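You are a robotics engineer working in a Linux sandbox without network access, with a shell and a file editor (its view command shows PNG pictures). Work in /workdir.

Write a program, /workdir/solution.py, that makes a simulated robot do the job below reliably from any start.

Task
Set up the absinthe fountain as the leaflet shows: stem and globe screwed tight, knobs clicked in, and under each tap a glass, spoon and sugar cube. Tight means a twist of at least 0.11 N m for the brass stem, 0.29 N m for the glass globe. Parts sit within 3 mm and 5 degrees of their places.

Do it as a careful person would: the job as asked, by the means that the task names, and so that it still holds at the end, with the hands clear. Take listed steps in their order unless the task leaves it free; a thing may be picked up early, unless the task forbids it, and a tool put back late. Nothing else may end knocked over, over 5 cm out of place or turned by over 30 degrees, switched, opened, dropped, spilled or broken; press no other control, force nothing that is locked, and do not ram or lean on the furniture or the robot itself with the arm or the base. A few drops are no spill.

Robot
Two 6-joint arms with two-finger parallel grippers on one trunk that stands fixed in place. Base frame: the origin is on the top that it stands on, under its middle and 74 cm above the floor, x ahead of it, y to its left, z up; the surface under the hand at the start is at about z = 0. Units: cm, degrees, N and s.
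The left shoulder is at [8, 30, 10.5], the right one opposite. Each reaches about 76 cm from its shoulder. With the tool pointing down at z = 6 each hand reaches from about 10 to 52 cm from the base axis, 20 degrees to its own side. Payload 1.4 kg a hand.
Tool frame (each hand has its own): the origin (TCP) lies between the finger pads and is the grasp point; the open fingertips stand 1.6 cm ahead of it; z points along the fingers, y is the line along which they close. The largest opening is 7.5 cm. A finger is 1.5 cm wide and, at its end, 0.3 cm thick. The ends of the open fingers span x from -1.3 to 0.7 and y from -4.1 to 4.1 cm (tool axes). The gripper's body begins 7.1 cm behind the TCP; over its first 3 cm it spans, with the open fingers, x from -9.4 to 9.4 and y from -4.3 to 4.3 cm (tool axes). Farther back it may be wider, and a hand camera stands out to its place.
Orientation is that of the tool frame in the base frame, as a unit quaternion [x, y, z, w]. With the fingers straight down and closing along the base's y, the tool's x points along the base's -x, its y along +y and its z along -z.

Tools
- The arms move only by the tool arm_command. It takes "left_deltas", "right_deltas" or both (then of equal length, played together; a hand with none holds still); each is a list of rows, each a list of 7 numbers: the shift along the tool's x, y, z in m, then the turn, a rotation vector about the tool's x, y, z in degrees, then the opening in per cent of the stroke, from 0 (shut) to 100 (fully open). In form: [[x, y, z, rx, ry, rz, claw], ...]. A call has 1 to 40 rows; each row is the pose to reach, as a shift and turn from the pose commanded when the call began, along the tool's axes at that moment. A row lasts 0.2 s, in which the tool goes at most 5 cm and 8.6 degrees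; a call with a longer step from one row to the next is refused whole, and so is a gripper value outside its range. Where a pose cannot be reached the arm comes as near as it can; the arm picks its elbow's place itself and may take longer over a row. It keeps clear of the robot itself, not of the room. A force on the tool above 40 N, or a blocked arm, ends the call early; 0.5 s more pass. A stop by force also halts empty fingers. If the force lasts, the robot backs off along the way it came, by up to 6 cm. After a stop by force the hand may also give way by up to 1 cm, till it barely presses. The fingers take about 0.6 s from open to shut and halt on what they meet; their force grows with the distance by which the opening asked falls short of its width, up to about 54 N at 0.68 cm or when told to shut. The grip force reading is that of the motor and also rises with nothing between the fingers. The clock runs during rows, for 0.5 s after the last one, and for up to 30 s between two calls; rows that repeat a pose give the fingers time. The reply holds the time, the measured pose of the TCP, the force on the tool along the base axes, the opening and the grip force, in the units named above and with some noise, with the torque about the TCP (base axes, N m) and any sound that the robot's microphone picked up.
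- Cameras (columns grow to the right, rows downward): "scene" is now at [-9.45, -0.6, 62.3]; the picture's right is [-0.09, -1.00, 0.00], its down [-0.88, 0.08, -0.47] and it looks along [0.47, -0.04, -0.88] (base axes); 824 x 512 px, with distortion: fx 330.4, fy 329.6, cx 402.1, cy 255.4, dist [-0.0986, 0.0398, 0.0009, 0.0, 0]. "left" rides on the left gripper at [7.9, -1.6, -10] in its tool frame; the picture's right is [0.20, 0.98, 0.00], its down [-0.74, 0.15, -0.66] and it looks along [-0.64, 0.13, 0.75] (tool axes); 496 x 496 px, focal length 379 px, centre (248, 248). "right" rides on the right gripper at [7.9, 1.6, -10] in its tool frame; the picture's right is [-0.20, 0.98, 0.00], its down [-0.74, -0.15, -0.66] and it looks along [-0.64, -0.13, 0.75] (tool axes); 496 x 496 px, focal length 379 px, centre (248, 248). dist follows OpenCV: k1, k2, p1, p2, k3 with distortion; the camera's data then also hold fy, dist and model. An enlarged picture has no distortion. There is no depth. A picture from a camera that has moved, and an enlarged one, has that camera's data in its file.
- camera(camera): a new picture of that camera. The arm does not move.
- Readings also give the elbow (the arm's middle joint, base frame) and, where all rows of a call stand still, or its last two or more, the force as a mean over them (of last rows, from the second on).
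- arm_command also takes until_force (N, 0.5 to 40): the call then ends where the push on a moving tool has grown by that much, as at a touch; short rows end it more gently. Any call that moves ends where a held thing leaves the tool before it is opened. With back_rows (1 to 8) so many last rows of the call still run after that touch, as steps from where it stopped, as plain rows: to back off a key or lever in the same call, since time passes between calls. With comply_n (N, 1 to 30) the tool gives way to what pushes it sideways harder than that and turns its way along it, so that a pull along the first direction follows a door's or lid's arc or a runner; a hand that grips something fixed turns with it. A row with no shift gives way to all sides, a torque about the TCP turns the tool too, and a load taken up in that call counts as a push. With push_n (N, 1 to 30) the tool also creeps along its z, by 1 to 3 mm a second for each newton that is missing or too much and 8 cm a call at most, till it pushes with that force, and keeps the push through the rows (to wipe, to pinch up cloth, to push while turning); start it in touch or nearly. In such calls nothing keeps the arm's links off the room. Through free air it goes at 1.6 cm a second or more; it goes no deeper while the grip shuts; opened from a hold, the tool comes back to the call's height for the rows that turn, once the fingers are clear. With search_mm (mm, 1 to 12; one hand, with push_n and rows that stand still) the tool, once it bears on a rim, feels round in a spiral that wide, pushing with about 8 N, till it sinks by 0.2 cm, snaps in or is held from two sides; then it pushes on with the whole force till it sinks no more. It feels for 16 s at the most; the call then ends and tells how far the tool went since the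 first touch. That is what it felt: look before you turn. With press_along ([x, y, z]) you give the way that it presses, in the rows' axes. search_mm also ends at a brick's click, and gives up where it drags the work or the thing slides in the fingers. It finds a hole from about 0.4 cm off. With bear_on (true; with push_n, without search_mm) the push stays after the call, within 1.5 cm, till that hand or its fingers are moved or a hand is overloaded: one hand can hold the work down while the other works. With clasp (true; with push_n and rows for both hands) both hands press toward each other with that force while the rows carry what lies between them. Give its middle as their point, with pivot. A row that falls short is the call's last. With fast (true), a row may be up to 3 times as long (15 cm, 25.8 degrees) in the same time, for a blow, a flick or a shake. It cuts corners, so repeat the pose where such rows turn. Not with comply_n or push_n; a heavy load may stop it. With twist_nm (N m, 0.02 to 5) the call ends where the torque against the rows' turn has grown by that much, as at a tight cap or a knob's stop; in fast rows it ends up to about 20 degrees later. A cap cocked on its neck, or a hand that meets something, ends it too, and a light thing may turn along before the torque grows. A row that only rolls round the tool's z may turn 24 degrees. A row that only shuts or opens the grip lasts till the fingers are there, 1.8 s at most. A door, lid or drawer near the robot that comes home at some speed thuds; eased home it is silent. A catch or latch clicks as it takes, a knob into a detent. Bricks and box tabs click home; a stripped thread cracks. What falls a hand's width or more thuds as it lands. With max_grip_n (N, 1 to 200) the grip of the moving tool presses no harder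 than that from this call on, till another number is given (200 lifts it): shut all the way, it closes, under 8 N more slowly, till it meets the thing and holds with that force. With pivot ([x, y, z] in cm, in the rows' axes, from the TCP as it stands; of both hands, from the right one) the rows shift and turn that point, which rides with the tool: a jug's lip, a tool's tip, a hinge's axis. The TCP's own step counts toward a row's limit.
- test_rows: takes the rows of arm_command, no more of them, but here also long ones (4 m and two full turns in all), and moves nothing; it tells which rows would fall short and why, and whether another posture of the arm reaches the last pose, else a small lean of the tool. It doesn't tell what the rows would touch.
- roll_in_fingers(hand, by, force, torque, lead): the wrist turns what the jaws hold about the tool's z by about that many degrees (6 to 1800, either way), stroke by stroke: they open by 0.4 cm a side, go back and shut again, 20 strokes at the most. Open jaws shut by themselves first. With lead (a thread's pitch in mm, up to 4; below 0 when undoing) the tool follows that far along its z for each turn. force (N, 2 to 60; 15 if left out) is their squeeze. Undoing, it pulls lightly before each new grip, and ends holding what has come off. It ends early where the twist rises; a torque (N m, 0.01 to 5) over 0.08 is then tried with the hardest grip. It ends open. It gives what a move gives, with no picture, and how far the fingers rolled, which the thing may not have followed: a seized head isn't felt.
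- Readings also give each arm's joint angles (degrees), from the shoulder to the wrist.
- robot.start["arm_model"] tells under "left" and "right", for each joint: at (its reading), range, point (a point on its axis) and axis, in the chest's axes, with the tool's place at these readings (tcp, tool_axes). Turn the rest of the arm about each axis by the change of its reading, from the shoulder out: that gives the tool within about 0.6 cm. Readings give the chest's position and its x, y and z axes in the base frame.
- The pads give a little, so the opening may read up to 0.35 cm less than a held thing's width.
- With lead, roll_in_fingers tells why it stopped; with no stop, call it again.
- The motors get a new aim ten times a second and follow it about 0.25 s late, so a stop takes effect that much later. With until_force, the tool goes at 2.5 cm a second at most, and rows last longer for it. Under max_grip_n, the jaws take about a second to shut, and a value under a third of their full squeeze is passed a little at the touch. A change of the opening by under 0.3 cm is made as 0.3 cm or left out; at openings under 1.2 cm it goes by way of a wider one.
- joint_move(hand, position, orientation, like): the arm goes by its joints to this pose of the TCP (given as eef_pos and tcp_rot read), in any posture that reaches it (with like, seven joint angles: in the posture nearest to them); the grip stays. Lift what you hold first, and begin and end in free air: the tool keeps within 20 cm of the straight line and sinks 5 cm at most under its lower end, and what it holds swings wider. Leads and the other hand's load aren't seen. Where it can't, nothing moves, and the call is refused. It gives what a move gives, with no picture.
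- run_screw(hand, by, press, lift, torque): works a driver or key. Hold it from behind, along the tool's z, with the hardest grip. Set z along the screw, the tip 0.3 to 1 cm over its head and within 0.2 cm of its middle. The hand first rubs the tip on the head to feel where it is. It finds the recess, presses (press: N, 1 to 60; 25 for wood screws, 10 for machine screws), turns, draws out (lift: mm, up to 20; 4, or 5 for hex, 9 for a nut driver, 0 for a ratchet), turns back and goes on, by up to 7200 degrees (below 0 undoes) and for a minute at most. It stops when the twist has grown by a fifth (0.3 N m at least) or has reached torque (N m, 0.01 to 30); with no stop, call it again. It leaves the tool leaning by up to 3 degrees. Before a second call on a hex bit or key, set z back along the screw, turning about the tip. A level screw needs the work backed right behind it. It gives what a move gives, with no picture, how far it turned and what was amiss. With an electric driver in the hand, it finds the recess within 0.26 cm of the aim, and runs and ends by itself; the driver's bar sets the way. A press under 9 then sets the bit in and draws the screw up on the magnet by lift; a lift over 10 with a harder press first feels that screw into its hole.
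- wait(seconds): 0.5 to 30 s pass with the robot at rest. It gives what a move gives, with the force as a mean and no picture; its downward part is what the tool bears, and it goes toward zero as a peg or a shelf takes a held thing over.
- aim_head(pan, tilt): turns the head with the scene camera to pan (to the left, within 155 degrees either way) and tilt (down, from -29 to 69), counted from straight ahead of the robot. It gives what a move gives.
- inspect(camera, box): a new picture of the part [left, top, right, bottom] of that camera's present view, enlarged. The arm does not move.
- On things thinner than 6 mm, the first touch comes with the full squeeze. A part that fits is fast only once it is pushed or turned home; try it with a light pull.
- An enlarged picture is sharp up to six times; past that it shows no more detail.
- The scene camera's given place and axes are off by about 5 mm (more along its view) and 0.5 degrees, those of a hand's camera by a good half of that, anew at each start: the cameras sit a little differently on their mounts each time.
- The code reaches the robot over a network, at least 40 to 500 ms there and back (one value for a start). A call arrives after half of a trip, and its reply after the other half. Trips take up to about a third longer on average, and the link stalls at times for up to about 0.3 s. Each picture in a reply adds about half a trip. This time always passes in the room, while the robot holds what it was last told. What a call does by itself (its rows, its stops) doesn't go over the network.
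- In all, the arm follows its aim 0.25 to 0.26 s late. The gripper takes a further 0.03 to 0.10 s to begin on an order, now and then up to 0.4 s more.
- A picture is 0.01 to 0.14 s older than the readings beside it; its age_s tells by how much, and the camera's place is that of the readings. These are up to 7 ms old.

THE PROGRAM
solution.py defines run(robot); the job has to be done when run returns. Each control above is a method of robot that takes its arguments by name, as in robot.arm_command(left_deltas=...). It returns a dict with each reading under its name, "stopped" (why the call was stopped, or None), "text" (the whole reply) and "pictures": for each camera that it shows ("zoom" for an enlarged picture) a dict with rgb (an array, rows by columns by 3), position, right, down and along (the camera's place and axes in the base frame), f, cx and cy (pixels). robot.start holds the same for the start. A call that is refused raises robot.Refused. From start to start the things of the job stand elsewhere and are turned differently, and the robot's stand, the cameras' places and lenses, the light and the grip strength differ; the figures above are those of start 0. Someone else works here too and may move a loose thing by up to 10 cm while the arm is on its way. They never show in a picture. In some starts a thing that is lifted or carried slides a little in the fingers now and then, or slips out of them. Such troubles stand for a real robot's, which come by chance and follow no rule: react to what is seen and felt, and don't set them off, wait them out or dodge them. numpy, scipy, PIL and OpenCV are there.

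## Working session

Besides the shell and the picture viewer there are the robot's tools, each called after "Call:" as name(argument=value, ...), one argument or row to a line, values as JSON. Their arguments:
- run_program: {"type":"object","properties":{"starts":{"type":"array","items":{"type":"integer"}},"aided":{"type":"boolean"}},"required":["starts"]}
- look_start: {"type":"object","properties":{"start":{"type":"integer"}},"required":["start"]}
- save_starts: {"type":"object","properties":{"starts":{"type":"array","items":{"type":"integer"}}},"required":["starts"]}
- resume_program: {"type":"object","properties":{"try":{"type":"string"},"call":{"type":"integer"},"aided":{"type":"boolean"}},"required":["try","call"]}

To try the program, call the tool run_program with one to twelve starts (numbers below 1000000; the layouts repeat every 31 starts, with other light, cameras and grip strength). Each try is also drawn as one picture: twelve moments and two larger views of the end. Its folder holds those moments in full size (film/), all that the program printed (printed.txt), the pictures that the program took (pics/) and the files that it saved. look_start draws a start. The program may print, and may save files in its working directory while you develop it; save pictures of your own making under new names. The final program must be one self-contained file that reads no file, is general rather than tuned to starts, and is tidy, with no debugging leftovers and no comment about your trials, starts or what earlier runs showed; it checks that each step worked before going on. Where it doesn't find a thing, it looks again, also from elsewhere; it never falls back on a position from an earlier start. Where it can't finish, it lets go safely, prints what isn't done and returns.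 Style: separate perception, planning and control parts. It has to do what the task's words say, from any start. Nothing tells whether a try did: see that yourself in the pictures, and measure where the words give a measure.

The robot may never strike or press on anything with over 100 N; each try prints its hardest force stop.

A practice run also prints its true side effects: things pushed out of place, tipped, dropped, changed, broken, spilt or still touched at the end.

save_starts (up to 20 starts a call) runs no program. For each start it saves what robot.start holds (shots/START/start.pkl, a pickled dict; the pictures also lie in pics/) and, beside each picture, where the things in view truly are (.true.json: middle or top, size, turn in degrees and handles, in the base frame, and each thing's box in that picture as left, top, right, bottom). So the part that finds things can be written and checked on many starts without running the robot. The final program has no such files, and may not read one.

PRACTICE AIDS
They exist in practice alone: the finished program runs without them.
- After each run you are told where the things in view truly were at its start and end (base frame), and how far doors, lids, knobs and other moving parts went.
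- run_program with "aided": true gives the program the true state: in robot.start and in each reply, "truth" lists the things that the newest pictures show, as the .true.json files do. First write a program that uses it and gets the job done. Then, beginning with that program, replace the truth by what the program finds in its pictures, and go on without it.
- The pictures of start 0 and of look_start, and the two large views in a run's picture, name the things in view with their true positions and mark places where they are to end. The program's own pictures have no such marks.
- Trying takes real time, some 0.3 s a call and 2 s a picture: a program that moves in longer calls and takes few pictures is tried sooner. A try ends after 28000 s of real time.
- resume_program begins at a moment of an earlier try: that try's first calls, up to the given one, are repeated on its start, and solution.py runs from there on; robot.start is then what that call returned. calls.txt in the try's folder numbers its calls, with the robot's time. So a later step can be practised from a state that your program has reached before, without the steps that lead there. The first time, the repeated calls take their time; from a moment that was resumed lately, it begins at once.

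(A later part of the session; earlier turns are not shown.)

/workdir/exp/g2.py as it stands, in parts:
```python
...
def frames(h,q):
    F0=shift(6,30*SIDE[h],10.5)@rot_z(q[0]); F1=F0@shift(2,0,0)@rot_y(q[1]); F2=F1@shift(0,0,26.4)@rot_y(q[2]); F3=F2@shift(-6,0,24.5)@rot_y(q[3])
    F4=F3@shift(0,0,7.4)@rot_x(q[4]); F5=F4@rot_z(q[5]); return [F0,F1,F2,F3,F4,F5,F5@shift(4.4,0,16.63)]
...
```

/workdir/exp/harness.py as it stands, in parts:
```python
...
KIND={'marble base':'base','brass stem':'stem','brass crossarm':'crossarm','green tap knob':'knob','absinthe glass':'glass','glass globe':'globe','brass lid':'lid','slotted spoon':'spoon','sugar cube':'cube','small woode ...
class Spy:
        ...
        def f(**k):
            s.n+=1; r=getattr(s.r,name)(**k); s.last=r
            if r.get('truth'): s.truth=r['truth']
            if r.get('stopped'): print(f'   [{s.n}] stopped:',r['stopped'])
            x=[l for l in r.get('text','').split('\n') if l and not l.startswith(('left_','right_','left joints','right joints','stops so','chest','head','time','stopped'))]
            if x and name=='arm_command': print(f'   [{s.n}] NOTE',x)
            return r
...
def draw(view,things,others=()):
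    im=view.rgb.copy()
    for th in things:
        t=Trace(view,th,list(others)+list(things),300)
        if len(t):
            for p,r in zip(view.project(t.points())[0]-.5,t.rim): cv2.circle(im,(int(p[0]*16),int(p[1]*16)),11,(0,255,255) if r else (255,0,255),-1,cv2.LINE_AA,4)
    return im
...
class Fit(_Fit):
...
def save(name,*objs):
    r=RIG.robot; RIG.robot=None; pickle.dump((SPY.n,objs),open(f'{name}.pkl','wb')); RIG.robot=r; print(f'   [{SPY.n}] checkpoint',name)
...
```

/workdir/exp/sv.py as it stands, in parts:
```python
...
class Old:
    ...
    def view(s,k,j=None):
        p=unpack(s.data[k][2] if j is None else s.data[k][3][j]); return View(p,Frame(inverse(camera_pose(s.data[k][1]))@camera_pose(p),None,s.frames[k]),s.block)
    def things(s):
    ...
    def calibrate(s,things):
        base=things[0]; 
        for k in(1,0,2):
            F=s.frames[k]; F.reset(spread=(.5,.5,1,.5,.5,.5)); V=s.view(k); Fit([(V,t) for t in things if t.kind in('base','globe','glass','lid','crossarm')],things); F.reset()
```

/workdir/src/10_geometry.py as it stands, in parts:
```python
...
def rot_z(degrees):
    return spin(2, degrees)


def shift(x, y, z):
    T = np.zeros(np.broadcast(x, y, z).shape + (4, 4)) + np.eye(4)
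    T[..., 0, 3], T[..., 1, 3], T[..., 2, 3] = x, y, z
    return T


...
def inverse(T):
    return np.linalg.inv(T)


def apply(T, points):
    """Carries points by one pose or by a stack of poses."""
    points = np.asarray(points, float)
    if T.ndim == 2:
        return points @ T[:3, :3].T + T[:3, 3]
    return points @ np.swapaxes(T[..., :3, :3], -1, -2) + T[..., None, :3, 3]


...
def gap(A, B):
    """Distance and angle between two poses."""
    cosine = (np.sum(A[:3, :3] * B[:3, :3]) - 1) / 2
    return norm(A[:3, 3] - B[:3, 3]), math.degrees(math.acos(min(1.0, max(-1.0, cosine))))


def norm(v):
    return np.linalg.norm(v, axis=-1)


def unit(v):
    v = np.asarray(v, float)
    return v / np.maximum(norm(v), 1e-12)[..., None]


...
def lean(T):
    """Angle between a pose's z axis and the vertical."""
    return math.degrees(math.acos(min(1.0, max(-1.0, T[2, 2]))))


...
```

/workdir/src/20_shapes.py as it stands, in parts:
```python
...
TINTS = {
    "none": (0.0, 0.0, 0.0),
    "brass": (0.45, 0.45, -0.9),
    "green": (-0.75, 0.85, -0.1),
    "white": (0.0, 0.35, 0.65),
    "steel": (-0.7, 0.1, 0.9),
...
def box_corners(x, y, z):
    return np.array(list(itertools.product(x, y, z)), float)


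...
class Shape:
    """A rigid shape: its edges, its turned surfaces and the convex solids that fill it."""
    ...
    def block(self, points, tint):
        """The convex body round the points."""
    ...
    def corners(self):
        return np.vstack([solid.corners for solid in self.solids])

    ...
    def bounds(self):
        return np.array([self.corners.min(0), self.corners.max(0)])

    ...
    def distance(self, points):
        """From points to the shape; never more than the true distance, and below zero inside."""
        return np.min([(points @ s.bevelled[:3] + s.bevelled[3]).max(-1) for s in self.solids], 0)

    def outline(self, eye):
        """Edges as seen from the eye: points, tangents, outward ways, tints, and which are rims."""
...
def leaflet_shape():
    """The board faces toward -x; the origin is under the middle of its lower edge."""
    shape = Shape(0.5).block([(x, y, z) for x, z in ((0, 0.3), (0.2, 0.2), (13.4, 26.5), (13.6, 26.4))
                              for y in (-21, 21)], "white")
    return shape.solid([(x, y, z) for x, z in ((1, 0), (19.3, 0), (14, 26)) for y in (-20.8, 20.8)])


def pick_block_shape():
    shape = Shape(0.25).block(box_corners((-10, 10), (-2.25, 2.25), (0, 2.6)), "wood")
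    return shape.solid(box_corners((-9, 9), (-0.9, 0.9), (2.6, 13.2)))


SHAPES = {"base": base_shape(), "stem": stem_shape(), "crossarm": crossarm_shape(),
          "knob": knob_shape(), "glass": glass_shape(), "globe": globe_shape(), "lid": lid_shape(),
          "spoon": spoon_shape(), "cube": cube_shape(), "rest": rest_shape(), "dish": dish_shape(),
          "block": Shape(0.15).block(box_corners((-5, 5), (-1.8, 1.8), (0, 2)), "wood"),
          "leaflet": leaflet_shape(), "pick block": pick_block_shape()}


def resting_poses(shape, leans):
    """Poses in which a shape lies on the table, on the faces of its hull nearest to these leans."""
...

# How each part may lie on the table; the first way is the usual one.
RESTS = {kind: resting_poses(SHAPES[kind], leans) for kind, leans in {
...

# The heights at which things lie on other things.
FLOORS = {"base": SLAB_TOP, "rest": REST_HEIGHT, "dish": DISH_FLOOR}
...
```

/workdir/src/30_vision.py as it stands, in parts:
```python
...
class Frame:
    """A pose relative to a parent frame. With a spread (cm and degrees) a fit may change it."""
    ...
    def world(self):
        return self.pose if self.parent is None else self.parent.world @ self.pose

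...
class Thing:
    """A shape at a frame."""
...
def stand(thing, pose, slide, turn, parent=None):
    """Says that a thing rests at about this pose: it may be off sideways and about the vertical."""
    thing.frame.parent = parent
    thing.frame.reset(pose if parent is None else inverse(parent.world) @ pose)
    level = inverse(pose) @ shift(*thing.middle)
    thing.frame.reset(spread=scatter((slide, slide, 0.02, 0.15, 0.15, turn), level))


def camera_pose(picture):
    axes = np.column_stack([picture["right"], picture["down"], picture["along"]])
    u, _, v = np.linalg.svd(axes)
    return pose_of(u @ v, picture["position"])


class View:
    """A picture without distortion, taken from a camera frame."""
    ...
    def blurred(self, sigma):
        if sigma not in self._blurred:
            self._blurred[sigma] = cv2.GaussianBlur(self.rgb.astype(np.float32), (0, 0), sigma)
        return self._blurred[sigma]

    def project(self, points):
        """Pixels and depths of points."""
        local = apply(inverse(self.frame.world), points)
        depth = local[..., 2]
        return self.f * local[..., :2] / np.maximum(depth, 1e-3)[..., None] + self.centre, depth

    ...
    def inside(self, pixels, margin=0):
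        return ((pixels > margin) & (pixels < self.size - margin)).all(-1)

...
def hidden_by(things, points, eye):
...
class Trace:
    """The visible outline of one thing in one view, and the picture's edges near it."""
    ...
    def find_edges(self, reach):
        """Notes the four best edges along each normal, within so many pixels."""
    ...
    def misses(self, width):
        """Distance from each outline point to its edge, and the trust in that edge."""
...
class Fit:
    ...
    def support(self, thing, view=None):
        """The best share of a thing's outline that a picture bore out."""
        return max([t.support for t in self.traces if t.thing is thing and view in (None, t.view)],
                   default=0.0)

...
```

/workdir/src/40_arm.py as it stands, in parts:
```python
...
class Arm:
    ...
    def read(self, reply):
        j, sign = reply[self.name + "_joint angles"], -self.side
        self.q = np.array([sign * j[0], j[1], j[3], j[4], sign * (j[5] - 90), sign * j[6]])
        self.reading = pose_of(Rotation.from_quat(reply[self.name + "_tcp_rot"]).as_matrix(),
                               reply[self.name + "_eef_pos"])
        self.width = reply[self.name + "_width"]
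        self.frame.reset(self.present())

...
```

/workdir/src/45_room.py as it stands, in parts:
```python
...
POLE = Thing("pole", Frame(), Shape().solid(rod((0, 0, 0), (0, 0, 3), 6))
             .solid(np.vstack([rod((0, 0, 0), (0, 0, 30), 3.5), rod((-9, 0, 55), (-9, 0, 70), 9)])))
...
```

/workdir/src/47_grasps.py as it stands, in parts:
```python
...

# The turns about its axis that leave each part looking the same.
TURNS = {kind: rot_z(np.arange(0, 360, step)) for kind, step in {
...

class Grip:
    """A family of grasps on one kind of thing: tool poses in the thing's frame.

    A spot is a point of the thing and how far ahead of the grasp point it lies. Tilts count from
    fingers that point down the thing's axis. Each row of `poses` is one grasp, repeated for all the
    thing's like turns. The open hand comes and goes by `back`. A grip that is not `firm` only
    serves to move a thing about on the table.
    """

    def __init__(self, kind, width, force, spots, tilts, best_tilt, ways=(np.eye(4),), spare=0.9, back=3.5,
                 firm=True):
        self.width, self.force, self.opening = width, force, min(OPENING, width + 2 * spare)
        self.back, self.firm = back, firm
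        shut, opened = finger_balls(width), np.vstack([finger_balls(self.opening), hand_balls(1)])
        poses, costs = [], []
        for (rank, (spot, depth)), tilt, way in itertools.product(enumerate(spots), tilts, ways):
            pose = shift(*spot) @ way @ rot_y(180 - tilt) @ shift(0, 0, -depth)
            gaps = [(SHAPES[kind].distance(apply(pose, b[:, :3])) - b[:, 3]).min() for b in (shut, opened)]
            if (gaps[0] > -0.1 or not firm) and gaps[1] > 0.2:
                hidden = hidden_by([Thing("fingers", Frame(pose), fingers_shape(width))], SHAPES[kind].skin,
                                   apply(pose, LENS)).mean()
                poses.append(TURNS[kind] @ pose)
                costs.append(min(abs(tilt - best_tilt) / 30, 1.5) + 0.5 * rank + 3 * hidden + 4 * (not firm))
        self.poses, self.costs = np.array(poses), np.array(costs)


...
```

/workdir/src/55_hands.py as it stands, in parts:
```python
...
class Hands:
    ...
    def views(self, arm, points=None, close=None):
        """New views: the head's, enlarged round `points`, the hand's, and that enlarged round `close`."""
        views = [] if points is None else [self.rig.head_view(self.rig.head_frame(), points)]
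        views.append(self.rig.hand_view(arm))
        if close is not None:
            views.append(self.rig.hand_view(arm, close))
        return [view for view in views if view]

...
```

View /workdir/pics/m1.png

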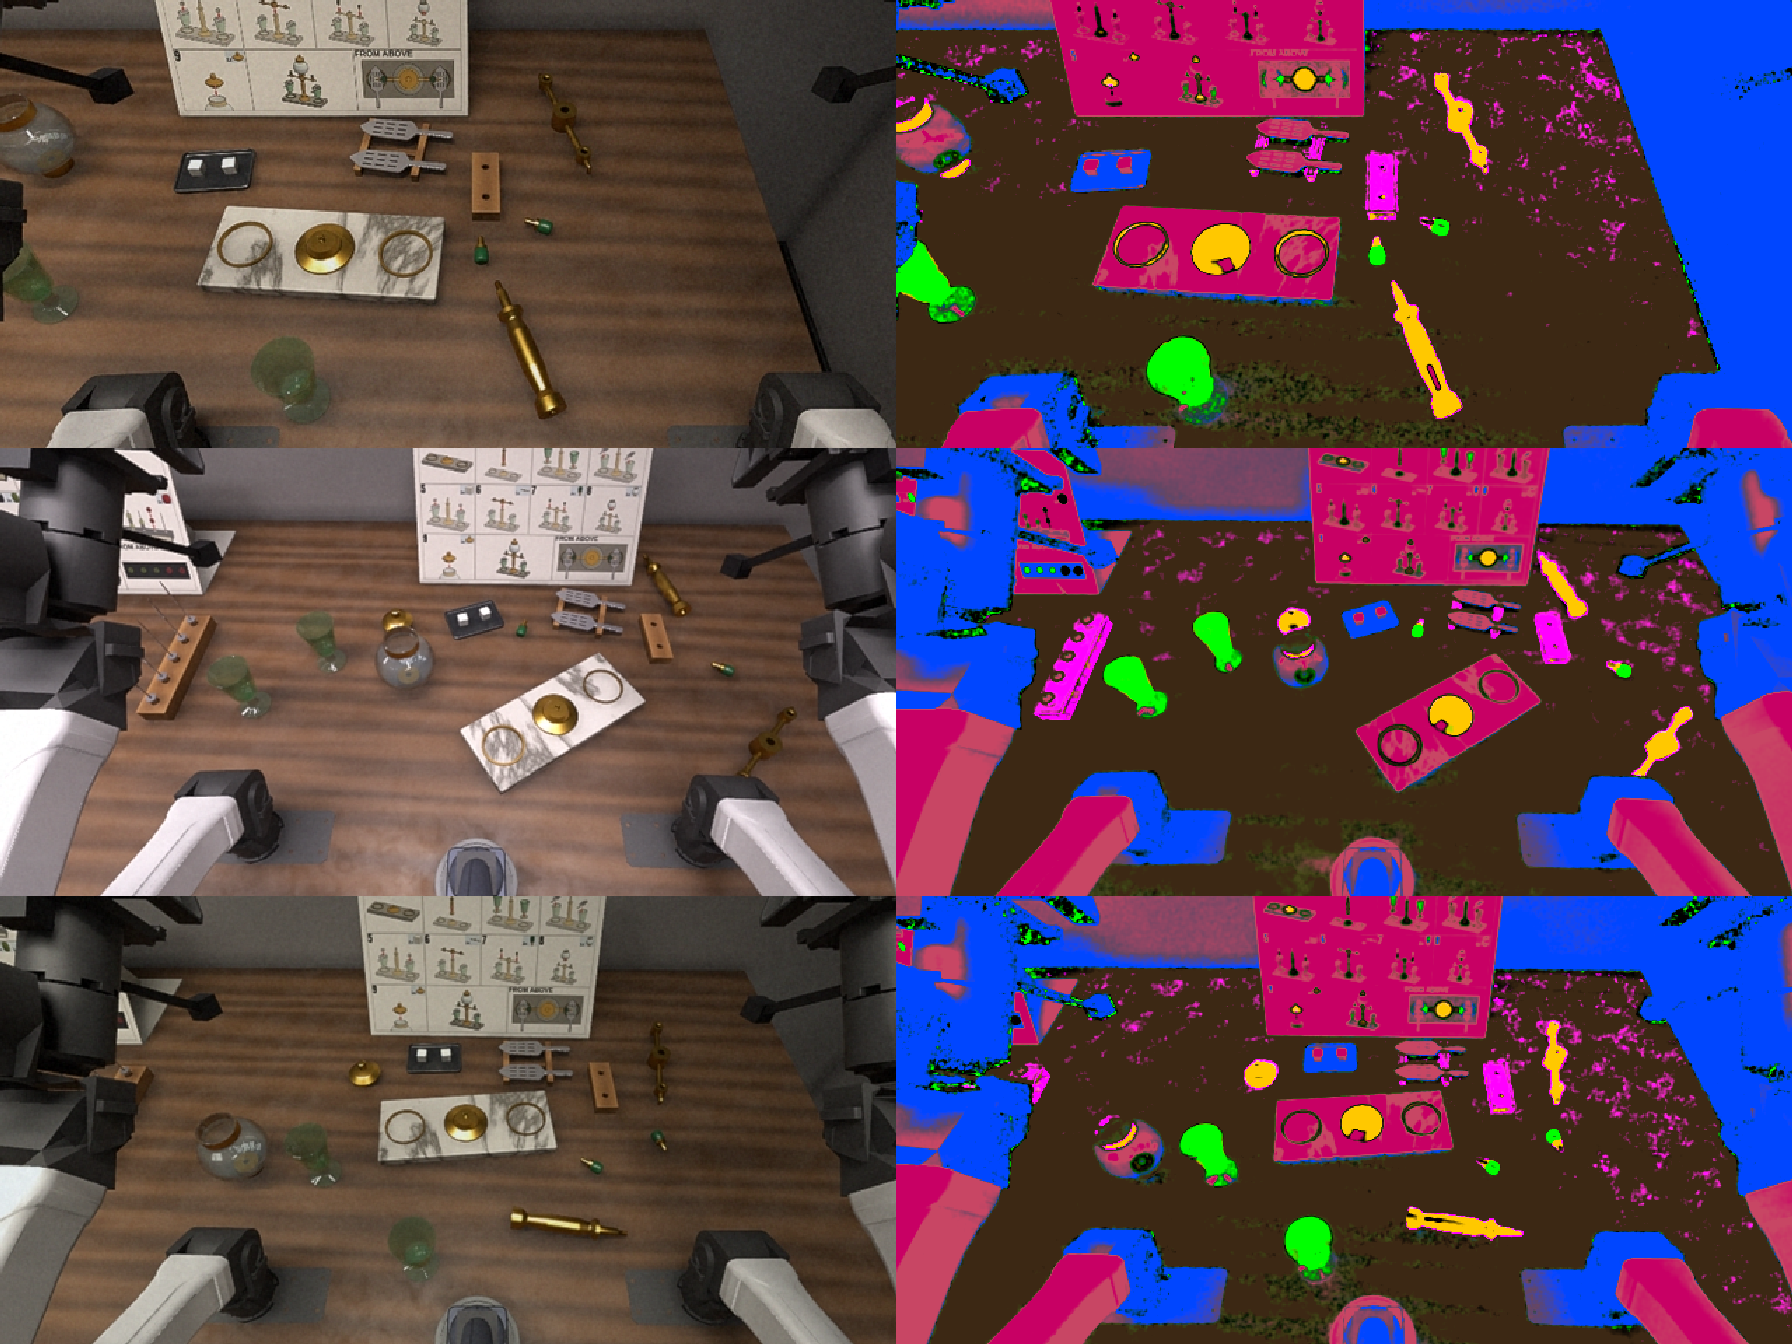

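```bash
cd /workdir; python - <<'E'
p='/workdir/src/20_shapes.py'; s=open(p).read()
s=s.replace('''          "leaflet": leaflet_shape(), "pick block": pick_block_shape()}
''','''          "stand": Shape(0.3).block(box_corners((-13.5, 13.5), (-3.5, 3.5), (0, 3.2)), "dark"),
          "leaflet": leaflet_shape(), "pick block": pick_block_shape()}

PARTS = {"stem": 1, "glass": 2, "spoon": 2, "cube": 2, "crossarm": 1, "knob": 2, "globe": 1, "lid": 1}

# The turns about its axis that leave each thing looking the same; round things go by ten degrees.
TURNS = {kind: rot_z(np.arange(0, 360, {"stem": 10, "glass": 10, "knob": 10, "globe": 10, "lid": 10, "cube": 90,
                                        "spoon": 360, "leaflet": 360}.get(kind, 180))) for kind in SHAPES}
''')
i=s.index('# How each part may lie'); j=s.index('# The heights at which')
s=s[:i]+'''# How each thing may lie on the table; the first way is the usual one.
RESTS = {kind: [np.eye(4)] for kind in SHAPES} | {kind: resting_poses(SHAPES[kind], leans) for kind, leans in {
    "stem": (90, 0), "knob": (90,), "glass": (0, 90)}.items()}

'''+s[j:]
open(p,'w').write(s)
p='/workdir/src/47_grasps.py'; s=open(p).read()
i=s.index('# The turns about its axis'); j=s.index('class Grip')
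s=s[:i].rstrip('\n')+'\n\n\n'+s[j:]
open(p,'w').write(s)
E
cat > src/35_search.py <<'E'


# ------------------------------------------------------------------------------------------------
# Perception: searching pictures for things
# ------------------------------------------------------------------------------------------------

def ramp(value, none, full):
    return np.clip((value - none) / (full - none), 0, 1)


def table_colour(view):
    """The table's colour in a view: the middle one of the brownish colours."""
    colours = np.log(view.blurred(0.7)[::4, ::4].reshape(-1, 3) + 8)
    red, yellow = -np.diff(colours).T
    brown = (red > 0.12) & (yellow > 0.1) & (yellow < 2 * red)
    return np.median(colours[brown] if brown.mean() > 0.03 else colours, 0)


def tint_maps(view, table):
    """How much each pixel looks like each tint, "none" being the bare table.

    Colours count from the table's, so that the light and the camera's cast drop out.
    """
    level = np.log(view.blurred(0.7) + 8) - table
    light, red, yellow = level.mean(2), level[..., 0] - level[..., 1], level[..., 1] - level[..., 2]
    grey = ramp(red, -0.08, -0.16) * ramp(yellow, -0.06, -0.15)
    greenish = ramp(red + 0.15 * light, -0.13, -0.22)
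    maps = {"none": ramp(np.abs(red), 0.16, 0.11) * ramp(np.abs(yellow), 0.18, 0.13) * ramp(light, -0.9, -0.6),
            "brass": ramp(yellow - 0.9 * red, 0.16, 0.28) * (1 - greenish),
            "green": greenish * ramp(yellow, -0.09, -0.02),
            "white": grey * ramp(light, -0.1, 0.3),
            "steel": grey * ramp(light, -0.3, 0),
            "clear": ramp(red, -0.06, -0.13) * ramp(yellow, 0, -0.08) * ramp(light, 0.7, 0.5),
            "dark": grey * ramp(light, 0.1, -0.15),
            "wood": ramp(yellow, 0.06, 0.13) * ramp(red, -0.03, 0.02) * ramp(yellow, 0.38, 0.28)}
    return np.array([maps[name] for name in TINTS])


def tint_at(maps, tints, pixels):
    columns, rows = np.moveaxis(pixels.astype(int), -1, 0)
    kept_rows, kept_columns = rows.clip(0, maps.shape[1] - 1), columns.clip(0, maps.shape[2] - 1)
    return maps[tints, kept_rows, kept_columns] * (kept_rows == rows) * (kept_columns == columns)


def grain(kind):
    """The step in which a thing's place is searched for."""
    return max(0.45, np.ptp(SHAPES[kind].bounds, axis=0).max() / 32)


@functools.cache
def silhouette(kind, toward_eye):
    """Points just inside and just outside a thing's silhouette as seen from afar, and the tints inside."""
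    sight = unit(toward_eye)
    rows = SHAPES[kind].outline(200 * sight)
    rows = rows[rows[:, 10] > 0]
    rows = rows[np.linspace(0, len(rows) - 1, 90).astype(int)]
    across = unit(np.cross(rows[:, 3:6], sight))
    across *= grain(kind) * np.sign((across * rows[:, 6:9]).sum(1, keepdims=True))
    inner, outer = rows[:, :3] - 0.7 * across, rows[:, :3] + 1.1 * across
    bare = ~hidden_by([Thing(kind, Frame())], outer - 50 * sight, 1e4 * sight)
    return np.array([inner[bare], outer[bare]]), rows[bare, 9].astype(int)


def contrasts(view, maps, kind, pose, shifts):
    """How well the colours show a thing's silhouette when it is shifted from a pose by each of the shifts."""
    eye = apply(inverse(pose), view.frame.world[:3, 3] - shifts.mean(0)) - SHAPES[kind].bounds.mean(0)
    probes, tints = silhouette(kind, tuple(np.round(7 * unit(eye))))
    scores, alive = np.zeros(len(shifts)), np.arange(len(shifts))
    for every in (6, 1):
        pixels = view.project(apply(pose, probes[:, ::every]) + shifts[alive, None, None])[0]
        inner, outer = np.moveaxis(tint_at(maps, tints[::every], pixels), 1, 0)
        scores[alive] = (inner * (1 - 0.9 * outer)).mean(1)
        alive = np.flatnonzero(scores > 0.2)
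    return scores


def floor_under(spots, things):
    """The height on which a part would lie at each spot."""
    heights = np.zeros(len(spots))
    for thing in things:
        if thing.kind in FLOORS:
            local = apply(inverse(thing.pose), spots)[:, :2]
            heights[(np.abs(local) < thing.shape.bounds[1, :2]).all(1)] = FLOORS[thing.kind]
    return heights


def sightings(view, maps, kind, attitudes, area, known, count=6):
    """The likeliest poses at which a view may show a thing. The area is given by two corners."""
    shape, step, eye, found = SHAPES[kind], grain(kind), view.frame.world[:3, 3], []
    spots = np.stack(np.meshgrid(*[np.arange(*limits, step) for limits in np.transpose(area)], 0), -1).reshape(-1, 3)
    spots[:, 2] = floor_under(spots, known) if kind in PARTS else 0
    main_tint = np.bincount(silhouette(kind, (3, 3, 6))[1]).argmax()
    blur = max(0.6, 0.3 * np.median(np.ptp(shape.bounds, axis=0))) * view.f / norm(eye - spots.mean(0))
    nearby = cv2.GaussianBlur(maps[main_tint], (0, 0), blur)[None]
    for attitude in attitudes:
        middles = spots + apply(attitude, shape.bounds.mean(0))
        chosen = np.flatnonzero(tint_at(nearby, 0, view.project(middles)[0]) > 0.1)
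        chosen = chosen[~hidden_by(view.blockers, middles[chosen], eye)]
        for thing in known:
            chosen = chosen[thing.shape.distance(apply(inverse(thing.pose), middles[chosen])) > -0.1]
        period = 360 // len(TURNS[kind]) if abs(attitude[2, 2]) > 0.99 else 360
        turn = min(70 * step / norm(apply(attitude, shape.corners)[:, :2]).max(), 20)
        poses = rot_z(np.arange(0, period, turn)) @ attitude
        cells = np.unique(np.round(4 * unit(eye - middles[chosen])), axis=0, return_inverse=True)[1].ravel()
        for cell in np.unique(cells):
            shifts = spots[chosen[cells == cell]]
            scores = np.array([contrasts(view, maps, kind, pose, shifts) for pose in poses])
            for i, j in zip(*np.unravel_index(np.argsort(-scores, axis=None)[:150], scores.shape)):
                if scores[i, j] > 0.25:
                    found.append((scores[i, j], Thing(kind, Frame(shift(*shifts[j]) @ poses[i]))))
    kept, passed = [], []
    for score, thing in sorted(found, key=lambda item: -item[0]):
        if len(kept) < count and not any(alike(kind, thing.pose, pose, 6 * step, 50) for pose in passed):
            passed.append(thing.pose)
            kept += [] if intrudes(thing, known, 1 + step) else [(score, thing)]
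    return kept


def intrudes(thing, others, depth):
    """Whether a thing would stick into others, by this depth or with a good part of itself."""
    points = apply(thing.pose, thing.shape.skin)
    for other in others:
        if other is not thing and norm(other.middle - thing.middle) < 45:
            gaps = other.shape.distance(apply(inverse(other.pose), points))
            if gaps.min() < -depth or (gaps < -0.1 * depth).mean() > 0.3:
                return True
    return False


def misfit(kind, pose, goal):
    """Distance and angle between two poses of a thing, leaving out turns that change nothing."""
    middle = SHAPES[kind].bounds.mean(0)
    if len(TURNS[kind]) > 4:
        angle = lean(inverse(goal) @ pose)
    else:
        angle = min(gap(pose, goal @ turn)[1] for turn in TURNS[kind])
    return norm(apply(pose, middle) - apply(goal, middle)), angle


def alike(kind, pose, other, distance, angle):
    apart, turned = misfit(kind, pose, other)
    return apart < distance and turned < angle


def likeness(view, maps, thing, others):
    """The share of a thing's visible outline that has an edge with the right tint inside it."""
    trace = Trace(view, thing, others)
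    if trace.rim.sum() < 12 or trace.visible < 0.25:
        return 0.0
    trace.find_edges(4 * trace.noise + 2)
    inner = view.project(trace.points())[0] - max(1.5, 0.15 * trace.scale) * trace.normals
    tinted = np.where(trace.tints > 0, tint_at(maps, trace.tints, inner), 1)
    return float((trace.misses(1.2 * trace.noise)[1] * (0.4 + 0.6 * tinted))[trace.rim].mean())
E
cat > exp/c3.py <<'E'
from sv import *
KIND['black stand']='stand'; KIND['fountain leaflet']=None
COUNTS={'base':1,'leaflet':2,'stand':1,'pick block':1,'dish':1,'block':1,'rest':1,'globe':1,'glass':2,'stem':1,'crossarm':1,'lid':1,'spoon':2,'cube':2,'knob':2}
def tile(O,k,th):
    best=None
    for j in list(range(9))+[None]:
        p=O.data[k][2] if j is None else O.data[k][3][j]; V=View(dict(p,rgb=np.zeros((512,824,3),np.uint8)),Frame(inverse(camera_pose(O.data[k][1]))@camera_pose(p),None,O.frames[k])); px=V.project(th.corners())[0]
        m=min(px.min(),(V.size-px).min()) if j is not None else -60
        if best is None or m>best[0]: best=(m,j)
    return O.view(k,best[1])
log=[]
for n in map(int,sys.argv[1:]):
    O=Old(n); true=O.things(); O.calibrate(true); views=[O.view(k) for k in range(3)]
    ref=table_colour(views[1]); maps=[tint_maps(V,ref) for V in views]; known=[Thing('pole',Frame(),POLE.shape)]+[a.pedestal for a in O.arms]
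    print('layout',n,np.exp(ref)-8)
    for kind,count in COUNTS.items():
        t0=time.time(); out=[]; res=[]
        for k,area in enumerate(([(-3,-105),(70,-25)],[(-3,-40),(70,40)],[(-3,25),(70,105)])):
            for sc,th in sightings(views[k],maps[k],kind,RESTS[kind][:1],area,known,4):
                V=tile(O,k,th); stand(th,th.pose,1.5*grain(kind),8); Fit([(V,th)],known,.3); m=tint_maps(V,ref); res.append((likeness(V,m,th,known),sc,contrasts(V,m,kind,th.pose,np.zeros((1,3)))[0],th))
        res.sort(key=lambda r:-r[0]); got=0
        for l,sc,c2,th in res:
            e=min([(norm(th.middle-t.middle),misfit(kind,th.pose,t.pose)[1]) for t in true if t.kind==kind],default=(99,0)); 
            if any(t.kind==kind and alike(kind,t.pose,th.pose,.7,15) for t in known): continue
            take=got<count and l>.4 and not intrudes(th,known,.8)
            if take: known.append(th); got+=1
            if len(out)<count+2: out.append('%s%.2f %.2f %.2f %s'%('*'*take,l,sc,c2,'[%.1f %.0f]'%e if e[0]<3 else th.middle[:2].round()))
        print('  %-10s %.0fs'%(kind,time.time()-t0),*out,sep=' | ')
    Image.fromarray(np.vstack([draw(V,known[3:],(),1.5) for V in views[:2]])).save('pics/m1.png')
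E
PYTHONPATH=$PYTHONPATH:exp:. python exp/c3.py 6 0 11
```

```text
layout 6 [95.61 71.76 53.44]
  base       1s | 0.00 0.90 0.88 [0.4 1] | 0.00 0.53 0.52 [60. 15.] | 0.00 0.51 0.54 [69.  7.]
  leaflet    2s | 0.00 0.62 0.62 [  8. -47.] | 0.00 0.44 0.45 [  3. -58.] | 0.00 0.34 0.35 [ 17. -50.] | 0.00 0.27 0.04 [  6. -31.]
  stand      1s | 0.00 0.57 0.53 [ 26. -43.] | 0.00 0.56 0.50 [ 20. -43.] | 0.00 0.52 0.53 [ 15. -43.]
  pick block 1s | 0.00 0.44 0.46 [ 53. -27.] | 0.00 0.40 0.40 [ 58. -32.] | 0.00 0.40 0.40 [ 53. -32.]
  dish       2s | 0.00 0.52 0.47 [ 10. -45.] | 0.00 0.49 0.51 [ 13. -45.] | 0.00 0.46 0.42 [ 18. -45.]
  block      2s | 0.00 0.44 0.35 [ 64. -35.] | 0.00 0.44 0.32 [ 56. -32.] | 0.00 0.42 0.28 [ 65. -31.]
  rest       3s | 0.00 0.37 0.29 [ 60. -29.] | 0.00 0.37 0.34 [ 55. -29.] | 0.00 0.37 0.30 [ 65. -33.]
  globe      1s | 0.00 0.32 0.11 [63.  5.] | 0.00 0.29 0.26 [57. 11.] | 0.00 0.29 0.28 [57.  7.]
  glass      0s | 0.00 0.67 0.81 [0.3 0] | 0.00 0.27 0.24 [15. 20.]
  stem       1s | 0.00 0.83 0.85 [0.3 3] | 0.00 0.68 0.65 [14. -7.] | 0.00 0.59 0.56 [2.9 3]
  crossarm   1s | 0.00 0.94 0.70 [0.5 1] | 0.00 0.48 0.49 [18. -6.] | 0.00 0.44 0.44 [23. -4.]
  lid        0s | 0.00 0.50 0.49 [ 53. -14.] | 0.00 0.50 0.51 [32. 19.] | 0.00 0.35 0.32 [ 60. -13.]
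  spoon      5s | 0.00 0.51 0.49 [ 23. -68.] | 0.00 0.38 0.33 [ 28. -66.] | 0.00 0.38 0.39 [ 28. -69.] | 0.00 0.36 0.33 [ 21. -67.]
  cube       1s | 0.00 0.79 0.79 [0.5 10] | 0.00 0.76 0.70 [0.7 10] | 0.00 0.70 0.71 [51. 14.] | 0.00 0.68 0.68 [36. 31.]
  knob       1s | 0.00 0.77 0.82 [0.2 83] | 0.00 0.51 0.55 [24. -4.] | 0.00 0.51 0.50 [0.5 33] | 0.00 0.50 0.47 [61. 40.]
layout 0 [117.6   86.77  70.27]
  base       1s | 0.00 0.48 0.52 [ 68. -27.] | 0.00 0.44 0.45 [ 63. -25.] | 0.00 0.37 0.18 [ 33. -25.]
  leaflet    3s | 0.00 0.59 0.59 [ 10. -48.] | 0.00 0.58 0.05 [ 18. -28.] | 0.00 0.57 0.57 [ 72. -24.] | 0.00 0.52 0.52 [ 64. -22.]
  stand      2s | 0.00 0.42 0.42 [ 26. -75.] | 0.00 0.41 0.42 [ 13. -73.] | 0.00 0.40 0.46 [  3. -72.]
  pick block 1s | 0.00 0.49 0.37 [ 46. -32.] | 0.00 0.39 0.40 [ 35. -32.] | 0.00 0.38 0.31 [ 50. -34.]
  dish       4s | 0.00 0.41 0.33 [ 22. -73.] | 0.00 0.39 0.33 [ 26. -75.] | 0.00 0.39 0.27 [ 15. -72.]
  block      1s | 0.00 0.90 0.93 [0.2 0] | 0.00 0.52 0.52 [2.6 0] | 0.00 0.48 0.52 [ 44. -32.]
  rest       1s | 0.00 0.30 0.28 [ 41. -34.] | 0.00 0.30 0.33 [ 42. -27.] | 0.00 0.30 0.16 [ 42. -34.]
  globe      1s | 0.00 0.44 0.47 [0.4 0] | 0.00 0.30 0.24 [ 56. -19.] | 0.00 0.29 0.27 [35. 13.]
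  glass      0s | 0.00 0.69 0.79 [0.2 0] | 0.00 0.55 0.68 [0.2 0] | 0.00 0.33 0.32 [2.7 0] | 0.00 0.30 0.17 [2.7 0]
  stem       1s | 0.00 0.90 0.96 [0.3 1] | 0.00 0.74 0.72 [ 51. -37.] | 0.00 0.59 0.57 [ 51. -37.]
  crossarm   1s | 0.00 0.52 0.58 [0.4 2] | 0.00 0.49 0.48 [ 55. -36.] | 0.00 0.40 0.36 [ 51. -36.]
  lid        0s | 0.00 0.38 0.40 [ 20. -44.] | 0.00 0.38 0.36 [ 49. -37.] | 0.00 0.34 0.31 [ 54. -37.]
  spoon      7s | 0.00 0.53 0.42 [ 56. -24.] | 0.00 0.45 0.08 [  2. -70.] | 0.00 0.44 0.05 [  7. -70.] | 0.00 0.44 0.45 [ 61. -30.]
  cube       1s | 0.00 0.59 0.57 [ 28. -26.] | 0.00 0.59 0.56 [ 62. -28.] | 0.00 0.57 0.59 [ 63. -31.] | 0.00 0.57 0.58 [ 56. -29.]
  knob       1s | 0.00 0.79 0.84 [0.3 65] | 0.00 0.52 0.55 [0.7 15] | 0.00 0.47 0.45 [ 60. -35.] | 0.00 0.46 0.48 [0.8 116]
layout 11 [100.08  77.36  61.22]
  base       1s | 0.00 0.45 0.35 [ 68. -38.] | 0.00 0.39 0.30 [ 68. -47.] | 0.00 0.39 0.19 [ 68. -57.]
  leaflet    2s | 0.00 0.59 0.56 [  5. -47.] | 0.00 0.57 0.51 [ 64. -38.] | 0.00 0.46 0.46 [  2. -57.] | 0.00 0.45 0.43 [ 43. -36.]
  stand      1s | 0.00 0.38 0.40 [ 51. -80.] | 0.00 0.36 0.37 [ 63. -86.] | 0.00 0.32 0.31 [ 54. -87.]
  pick block 1s | 0.00 0.41 0.36 [ 41. -95.] | 0.00 0.39 0.37 [ 39. -90.] | 0.00 0.37 0.35 [ 46. -94.]
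  dish       2s | 0.00 0.80 0.76 [0.3 2] | 0.00 0.44 0.44 [ 53. -89.] | 0.00 0.44 0.44 [2.1 86]
  block      1s | 0.00 0.38 0.33 [  55. -100.] | 0.00 0.34 0.38 [ 41. -87.] | 0.00 0.34 0.35 [ 40. -78.]
  rest       2s | 0.00 0.36 0.37 [ 39. -88.] | 0.00 0.34 0.29 [ 38. -96.] | 0.00 0.34 0.35 [ 47. -99.]
  globe      1s | 0.00 0.29 0.30 [ 51. -84.] | 0.00 0.40 0.36 [0.5 0] | 0.00 0.29 0.20 [-3. 32.]
  glass      0s | 0.00 0.82 0.95 [0.0 0] | 0.00 0.29 0.30 [2.9 0] | 0.00 0.79 0.84 [0.2 0] | 0.00 0.68 0.74 [0.4 0]
  stem       0s | 0.00 0.47 0.46 [ 14. -74.] | 0.00 0.47 0.38 [  9. -71.] | 0.00 0.46 0.45 [ 13. -74.]
  crossarm   0s | 0.00 0.91 0.82 [0.1 2] | 0.00 0.40 0.33 [ 17. -77.] | 0.00 0.39 0.25 [  7. -69.]
  lid        0s | 0.00 0.44 0.45 [ 12. -74.] | 0.00 0.33 0.28 [ 17. -79.] | 0.00 0.30 0.24 [  5. -70.]
  spoon      3s | 0.00 0.54 0.48 [ 56. -41.] | 0.00 0.53 0.53 [ 33. -68.] | 0.00 0.52 0.45 [ 56. -51.] | 0.00 0.51 0.53 [ 30. -71.]
  cube       1s | 0.00 0.90 0.84 [0.7 3] | 0.00 0.81 0.80 [0.7 13] | 0.00 0.60 0.60 [ 37. -48.] | 0.00 0.57 0.57 [ 24. -46.]
  knob       1s | 0.00 0.66 0.76 [0.3 12] | 0.00 0.53 0.53 [0.3 39] | 0.00 0.52 0.41 [ 61. -40.] | 0.00 0.49 0.41 [ 15. -75.]
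```

```bash
cd /workdir; sed -i "s/Fit(\[(V,th)\],known,.3)/Fit([(V,th)],known[1:],.3)/; s/likeness(V,m,th,known)/likeness(V,m,th,known[1:])/" exp/c3.py; PYTHONPATH=$PYTHONPATH:exp:. python exp/c3.py 6 0 11
```

```text
layout 6 [95.61 71.76 53.44]
  base       3s | *0.63 0.90 0.77 [0.0 0] | 0.27 0.51 0.51 [68.  7.] | 0.27 0.53 0.51 [60. 15.]
  leaflet    4s | *0.69 0.52 0.55 [64. 22.] | *0.67 0.57 0.64 [21. 25.] | 0.66 0.71 0.67 [65. 22.] | 0.55 0.56 0.48 [64. 22.]
  stand      2s | *0.53 0.43 0.48 [ 29. 105.] | 0.40 0.52 0.51 [ 29. -42.] | 0.40 0.57 0.44 [ 24. -42.]
  pick block 3s | *0.68 0.62 0.32 [35. 84.] | 0.34 0.38 0.34 [ 61. -27.] | 0.33 0.50 0.36 [47. -2.]
  dish       2s | 0.00 0.52 0.47 [ 10. -45.] | 0.00 0.49 0.51 [ 13. -45.] | 0.00 0.46 0.42 [ 18. -45.]
  block      3s | *0.77 0.66 0.87 [0.1 0] | 0.57 0.50 0.57 [2.8 0] | 0.36 0.60 0.38 [39. 81.]
  rest       3s | 0.76 0.40 0.28 [38. 86.] | 0.73 0.37 0.24 [41. 86.] | 0.25 0.38 0.26 [37. 82.]
  globe      1s | 0.16 0.28 0.26 [49.  9.] | 0.12 0.28 0.17 [ 6. 20.]
  glass      0s
  stem       1s | *0.89 0.59 0.73 [0.1 1] | 0.53 0.68 0.59 [15. -7.] | 0.40 0.56 0.53 [0.7 174]
  crossarm   1s | *0.81 0.94 0.74 [0.1 0] | 0.35 0.43 0.32 [18. -5.] | 0.32 0.40 0.44 [21. -5.]
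  lid        1s | 0.26 0.35 0.43 [ 52. -14.] | 0.20 0.34 0.34 [13. -8.] | 0.14 0.35 0.32 [ 60. -13.]
  spoon      5s | *0.80 0.99 1.00 [2.1 0] | *0.79 0.98 1.00 [2.2 0] | 0.50 0.65 0.62 [46. 15.] | 0.45 0.58 0.56 [ 53. 101.]
  cube       1s | *0.69 0.87 0.66 [0.6 0] | *0.67 0.79 0.74 [0.5 0] | 0.53 0.65 0.57 [51. 93.] | 0.40 0.68 0.51 [31.  5.]
  knob       2s | *0.81 0.77 0.73 [0.1 71] | 0.39 0.51 0.45 [24. -4.] | 0.28 0.51 0.46 [0.5 36] | 0.26 0.45 0.35 [ 48. -14.]
layout 0 [117.6   86.77  70.27]
  base       4s | *0.72 0.95 0.95 [0.0 0] | 0.25 0.53 0.47 [19. -4.] | 0.25 0.60 0.51 [ 29. -20.]
  leaflet    4s | *0.66 0.82 0.43 [66. -9.] | 0.54 0.57 0.55 [61. -8.] | *0.51 0.64 0.15 [ 17. -25.] | 0.42 0.47 0.47 [ 70. 101.]
  stand      3s | *0.49 0.35 0.25 [29. 77.] | 0.26 0.36 0.30 [51. 79.] | 0.25 0.38 0.12 [68. 49.]
  pick block 2s | *0.53 0.39 0.19 [ 35. -33.] | 0.48 0.37 0.23 [ 43. -33.] | 0.44 0.49 0.29 [ 47. -33.]
  dish       4s | 0.00 0.41 0.33 [ 22. -73.] | 0.00 0.39 0.33 [ 26. -75.] | 0.00 0.39 0.27 [ 15. -72.]
  block      2s | *0.70 0.42 0.08 [40. 53.] | 0.59 0.40 0.15 [ 44. -36.] | 0.58 0.38 0.46 [0.8 5]
  rest       2s | 0.30 0.30 0.38 [ 43. -26.] | 0.27 0.27 0.27 [ 41. -31.] | 0.23 0.31 0.35 [ 43. -26.]
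  globe      1s | 0.28 0.29 0.37 [0.1 0] | 0.23 0.44 0.47 [0.4 0] | 0.11 0.29 0.19 [57. 51.]
  glass      1s | *0.62 0.35 0.82 [0.1 0] | *0.58 0.46 0.87 [0.1 0] | 0.15 0.30 0.33 [ 25. 101.]
  stem       2s | *0.81 0.90 1.00 [0.1 1] | 0.51 0.69 0.65 [ 50. -37.] | 0.48 0.54 0.45 [ 51. -37.]
  crossarm   2s | 0.46 0.34 0.42 [ 51. -36.] | 0.45 0.32 0.36 [ 57. -35.] | 0.38 0.38 0.39 [ 51. -36.]
  lid        1s | *0.63 0.62 0.65 [0.0 0] | 0.37 0.39 0.30 [ 55. -38.] | 0.28 0.35 0.30 [ 58. -37.]
  spoon      8s | *0.77 0.95 1.00 [2.2 0] | *0.76 0.97 1.00 [2.2 0] | 0.51 0.65 0.63 [ 46. -15.] | 0.50 0.67 0.63 [ 52. -17.]
  cube       2s | *0.86 0.95 0.99 [0.5 1] | *0.85 0.91 0.96 [0.5 2] | 0.71 0.51 0.51 [ 60. -31.] | 0.71 0.57 0.51 [ 62. -31.]
  knob       2s | *0.78 0.71 0.70 [0.1 71] | *0.78 0.46 0.98 [0.1 72] | 0.50 0.34 0.31 [ 59. -35.] | 0.43 0.47 0.39 [ 61. -34.]
layout 11 [100.08  77.36  61.22]
  base       4s | 0.29 0.49 0.44 [57. 42.] | 0.28 0.55 0.56 [57. 28.] | 0.28 0.44 0.40 [57. 36.]
  leaflet    4s | *0.67 0.63 0.65 [61. 35.] | 0.64 0.70 0.68 [60. 35.] | *0.43 0.63 0.50 [49. 34.] | 0.37 0.62 0.44 [ 8. 48.]
  stand      3s | *0.61 0.50 0.51 [0.2 0] | 0.52 0.46 0.40 [30. 45.] | 0.47 0.37 0.36 [1.8 0]
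  pick block 2s | *0.66 0.67 0.78 [35. 11.] | 0.50 0.57 0.69 [31. 11.] | 0.45 0.57 0.62 [43. 11.]
  dish       1s | 0.00 0.80 0.76 [0.3 2] | 0.00 0.44 0.44 [ 53. -89.] | 0.00 0.44 0.44 [2.1 86]
  block      3s | 0.29 0.29 0.22 [27.  9.] | 0.21 0.42 0.16 [ 34. 101.] | 0.19 0.30 0.16 [27. 14.]
  rest       3s | 0.14 0.34 0.35 [ 47. -99.] | 0.14 0.34 0.31 [38. 14.] | 0.14 0.34 0.32 [33. 14.]
  globe      1s | 0.34 0.40 0.39 [0.1 0] | 0.14 0.32 0.30 [54. 88.] | 0.11 0.29 0.10 [ 40. -29.]
  glass      1s | *0.68 0.82 0.94 [0.0 0] | *0.66 0.27 0.87 [0.1 0]
  stem       1s | 0.33 0.45 0.43 [ 11. -71.] | 0.30 0.47 0.44 [ 14. -74.] | 0.29 0.47 0.15 [  9. -71.]
  crossarm   1s | *0.83 0.91 0.84 [0.0 0] | 0.35 0.39 0.31 [  5. -68.] | 0.28 0.40 0.38 [ 17. -76.]
  lid        1s | *0.84 0.82 0.88 [0.1 0] | 0.24 0.32 0.42 [ 11. -73.] | 0.23 0.34 0.42 [ 11. -73.]
  spoon      3s | 0.29 0.46 0.28 [ 55. -38.] | 0.28 0.54 0.18 [ 55. -42.] | 0.19 0.51 0.53 [ 30. -71.] | 0.17 0.52 0.45 [ 56. -51.]
  cube       2s | *0.76 0.90 0.81 [0.5 2] | *0.76 0.86 0.81 [0.6 1] | 0.47 0.60 0.48 [ 37. -48.] | 0.46 0.50 0.48 [ 31. -19.]
  knob       2s | *0.77 0.53 0.67 [0.1 3] | 0.34 0.45 0.35 [ 60. -40.] | 0.32 0.45 0.48 [ 62. -40.] | 0.29 0.40 0.40 [ 29. -23.]
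```

```bash
cd /workdir; cat > exp/c5.py <<'E'
from sv import *
exec(open('exp/c3.py').read().split('log=[]')[0])
pal=np.array([(60,40,20),(255,200,0),(0,255,0),(0,0,0),(0,0,0),(0,200,200),(0,0,0),(255,0,255)],float)
rows=[]
for n in (0,1,8,10):
    O=Old(n); true=O.things(); O.calibrate(true); ref=table_colour(O.view(1)); th=[t for t in true if t.kind=='globe'][0]; V=tile(O,1,th); stand(th,th.pose,.5,5); f=Fit([(V,th)],true,.2); print(f.support(th))
    m=tint_maps(V,ref); im=np.einsum('khw,kc->hwc',m,pal).clip(0,255).astype(np.uint8); c=tuple(V.project(th.middle)[0]*1.5)
    rows.append(np.vstack([cv2.getRectSubPix(i,(400,400),c) for i in(cv2.resize(V.rgb,None,fx=1.5,fy=1.5),draw(V,[th],true,1.5),cv2.resize(im,None,fx=1.5,fy=1.5))]))
Image.fromarray(np.hstack(rows)).save('pics/m1.png')
rows=[]
for n,x,y,yaw in((6,63.6,22,0),(13,63.8,24.1,-2),(5,62.8,18.3,1)):
    O=Old(n); true=O.things(); O.calibrate(true); L=Thing('leaflet',Frame(shift(x,y,0)@rot_z(yaw)@shift(-9.65,0,0)))
    rows.append(np.hstack([draw(O.view(k),[L],(),1)[:330] for k in(1,2)]))
Image.fromarray(np.vstack(rows)).save('pics/m2.png')
E
PYTHONPATH=$PYTHONPATH:exp:. python exp/c5.py
```

```text
0.5644685697576726
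0.7140795086208823
0.6842505762145463
0.5594733914803871
```

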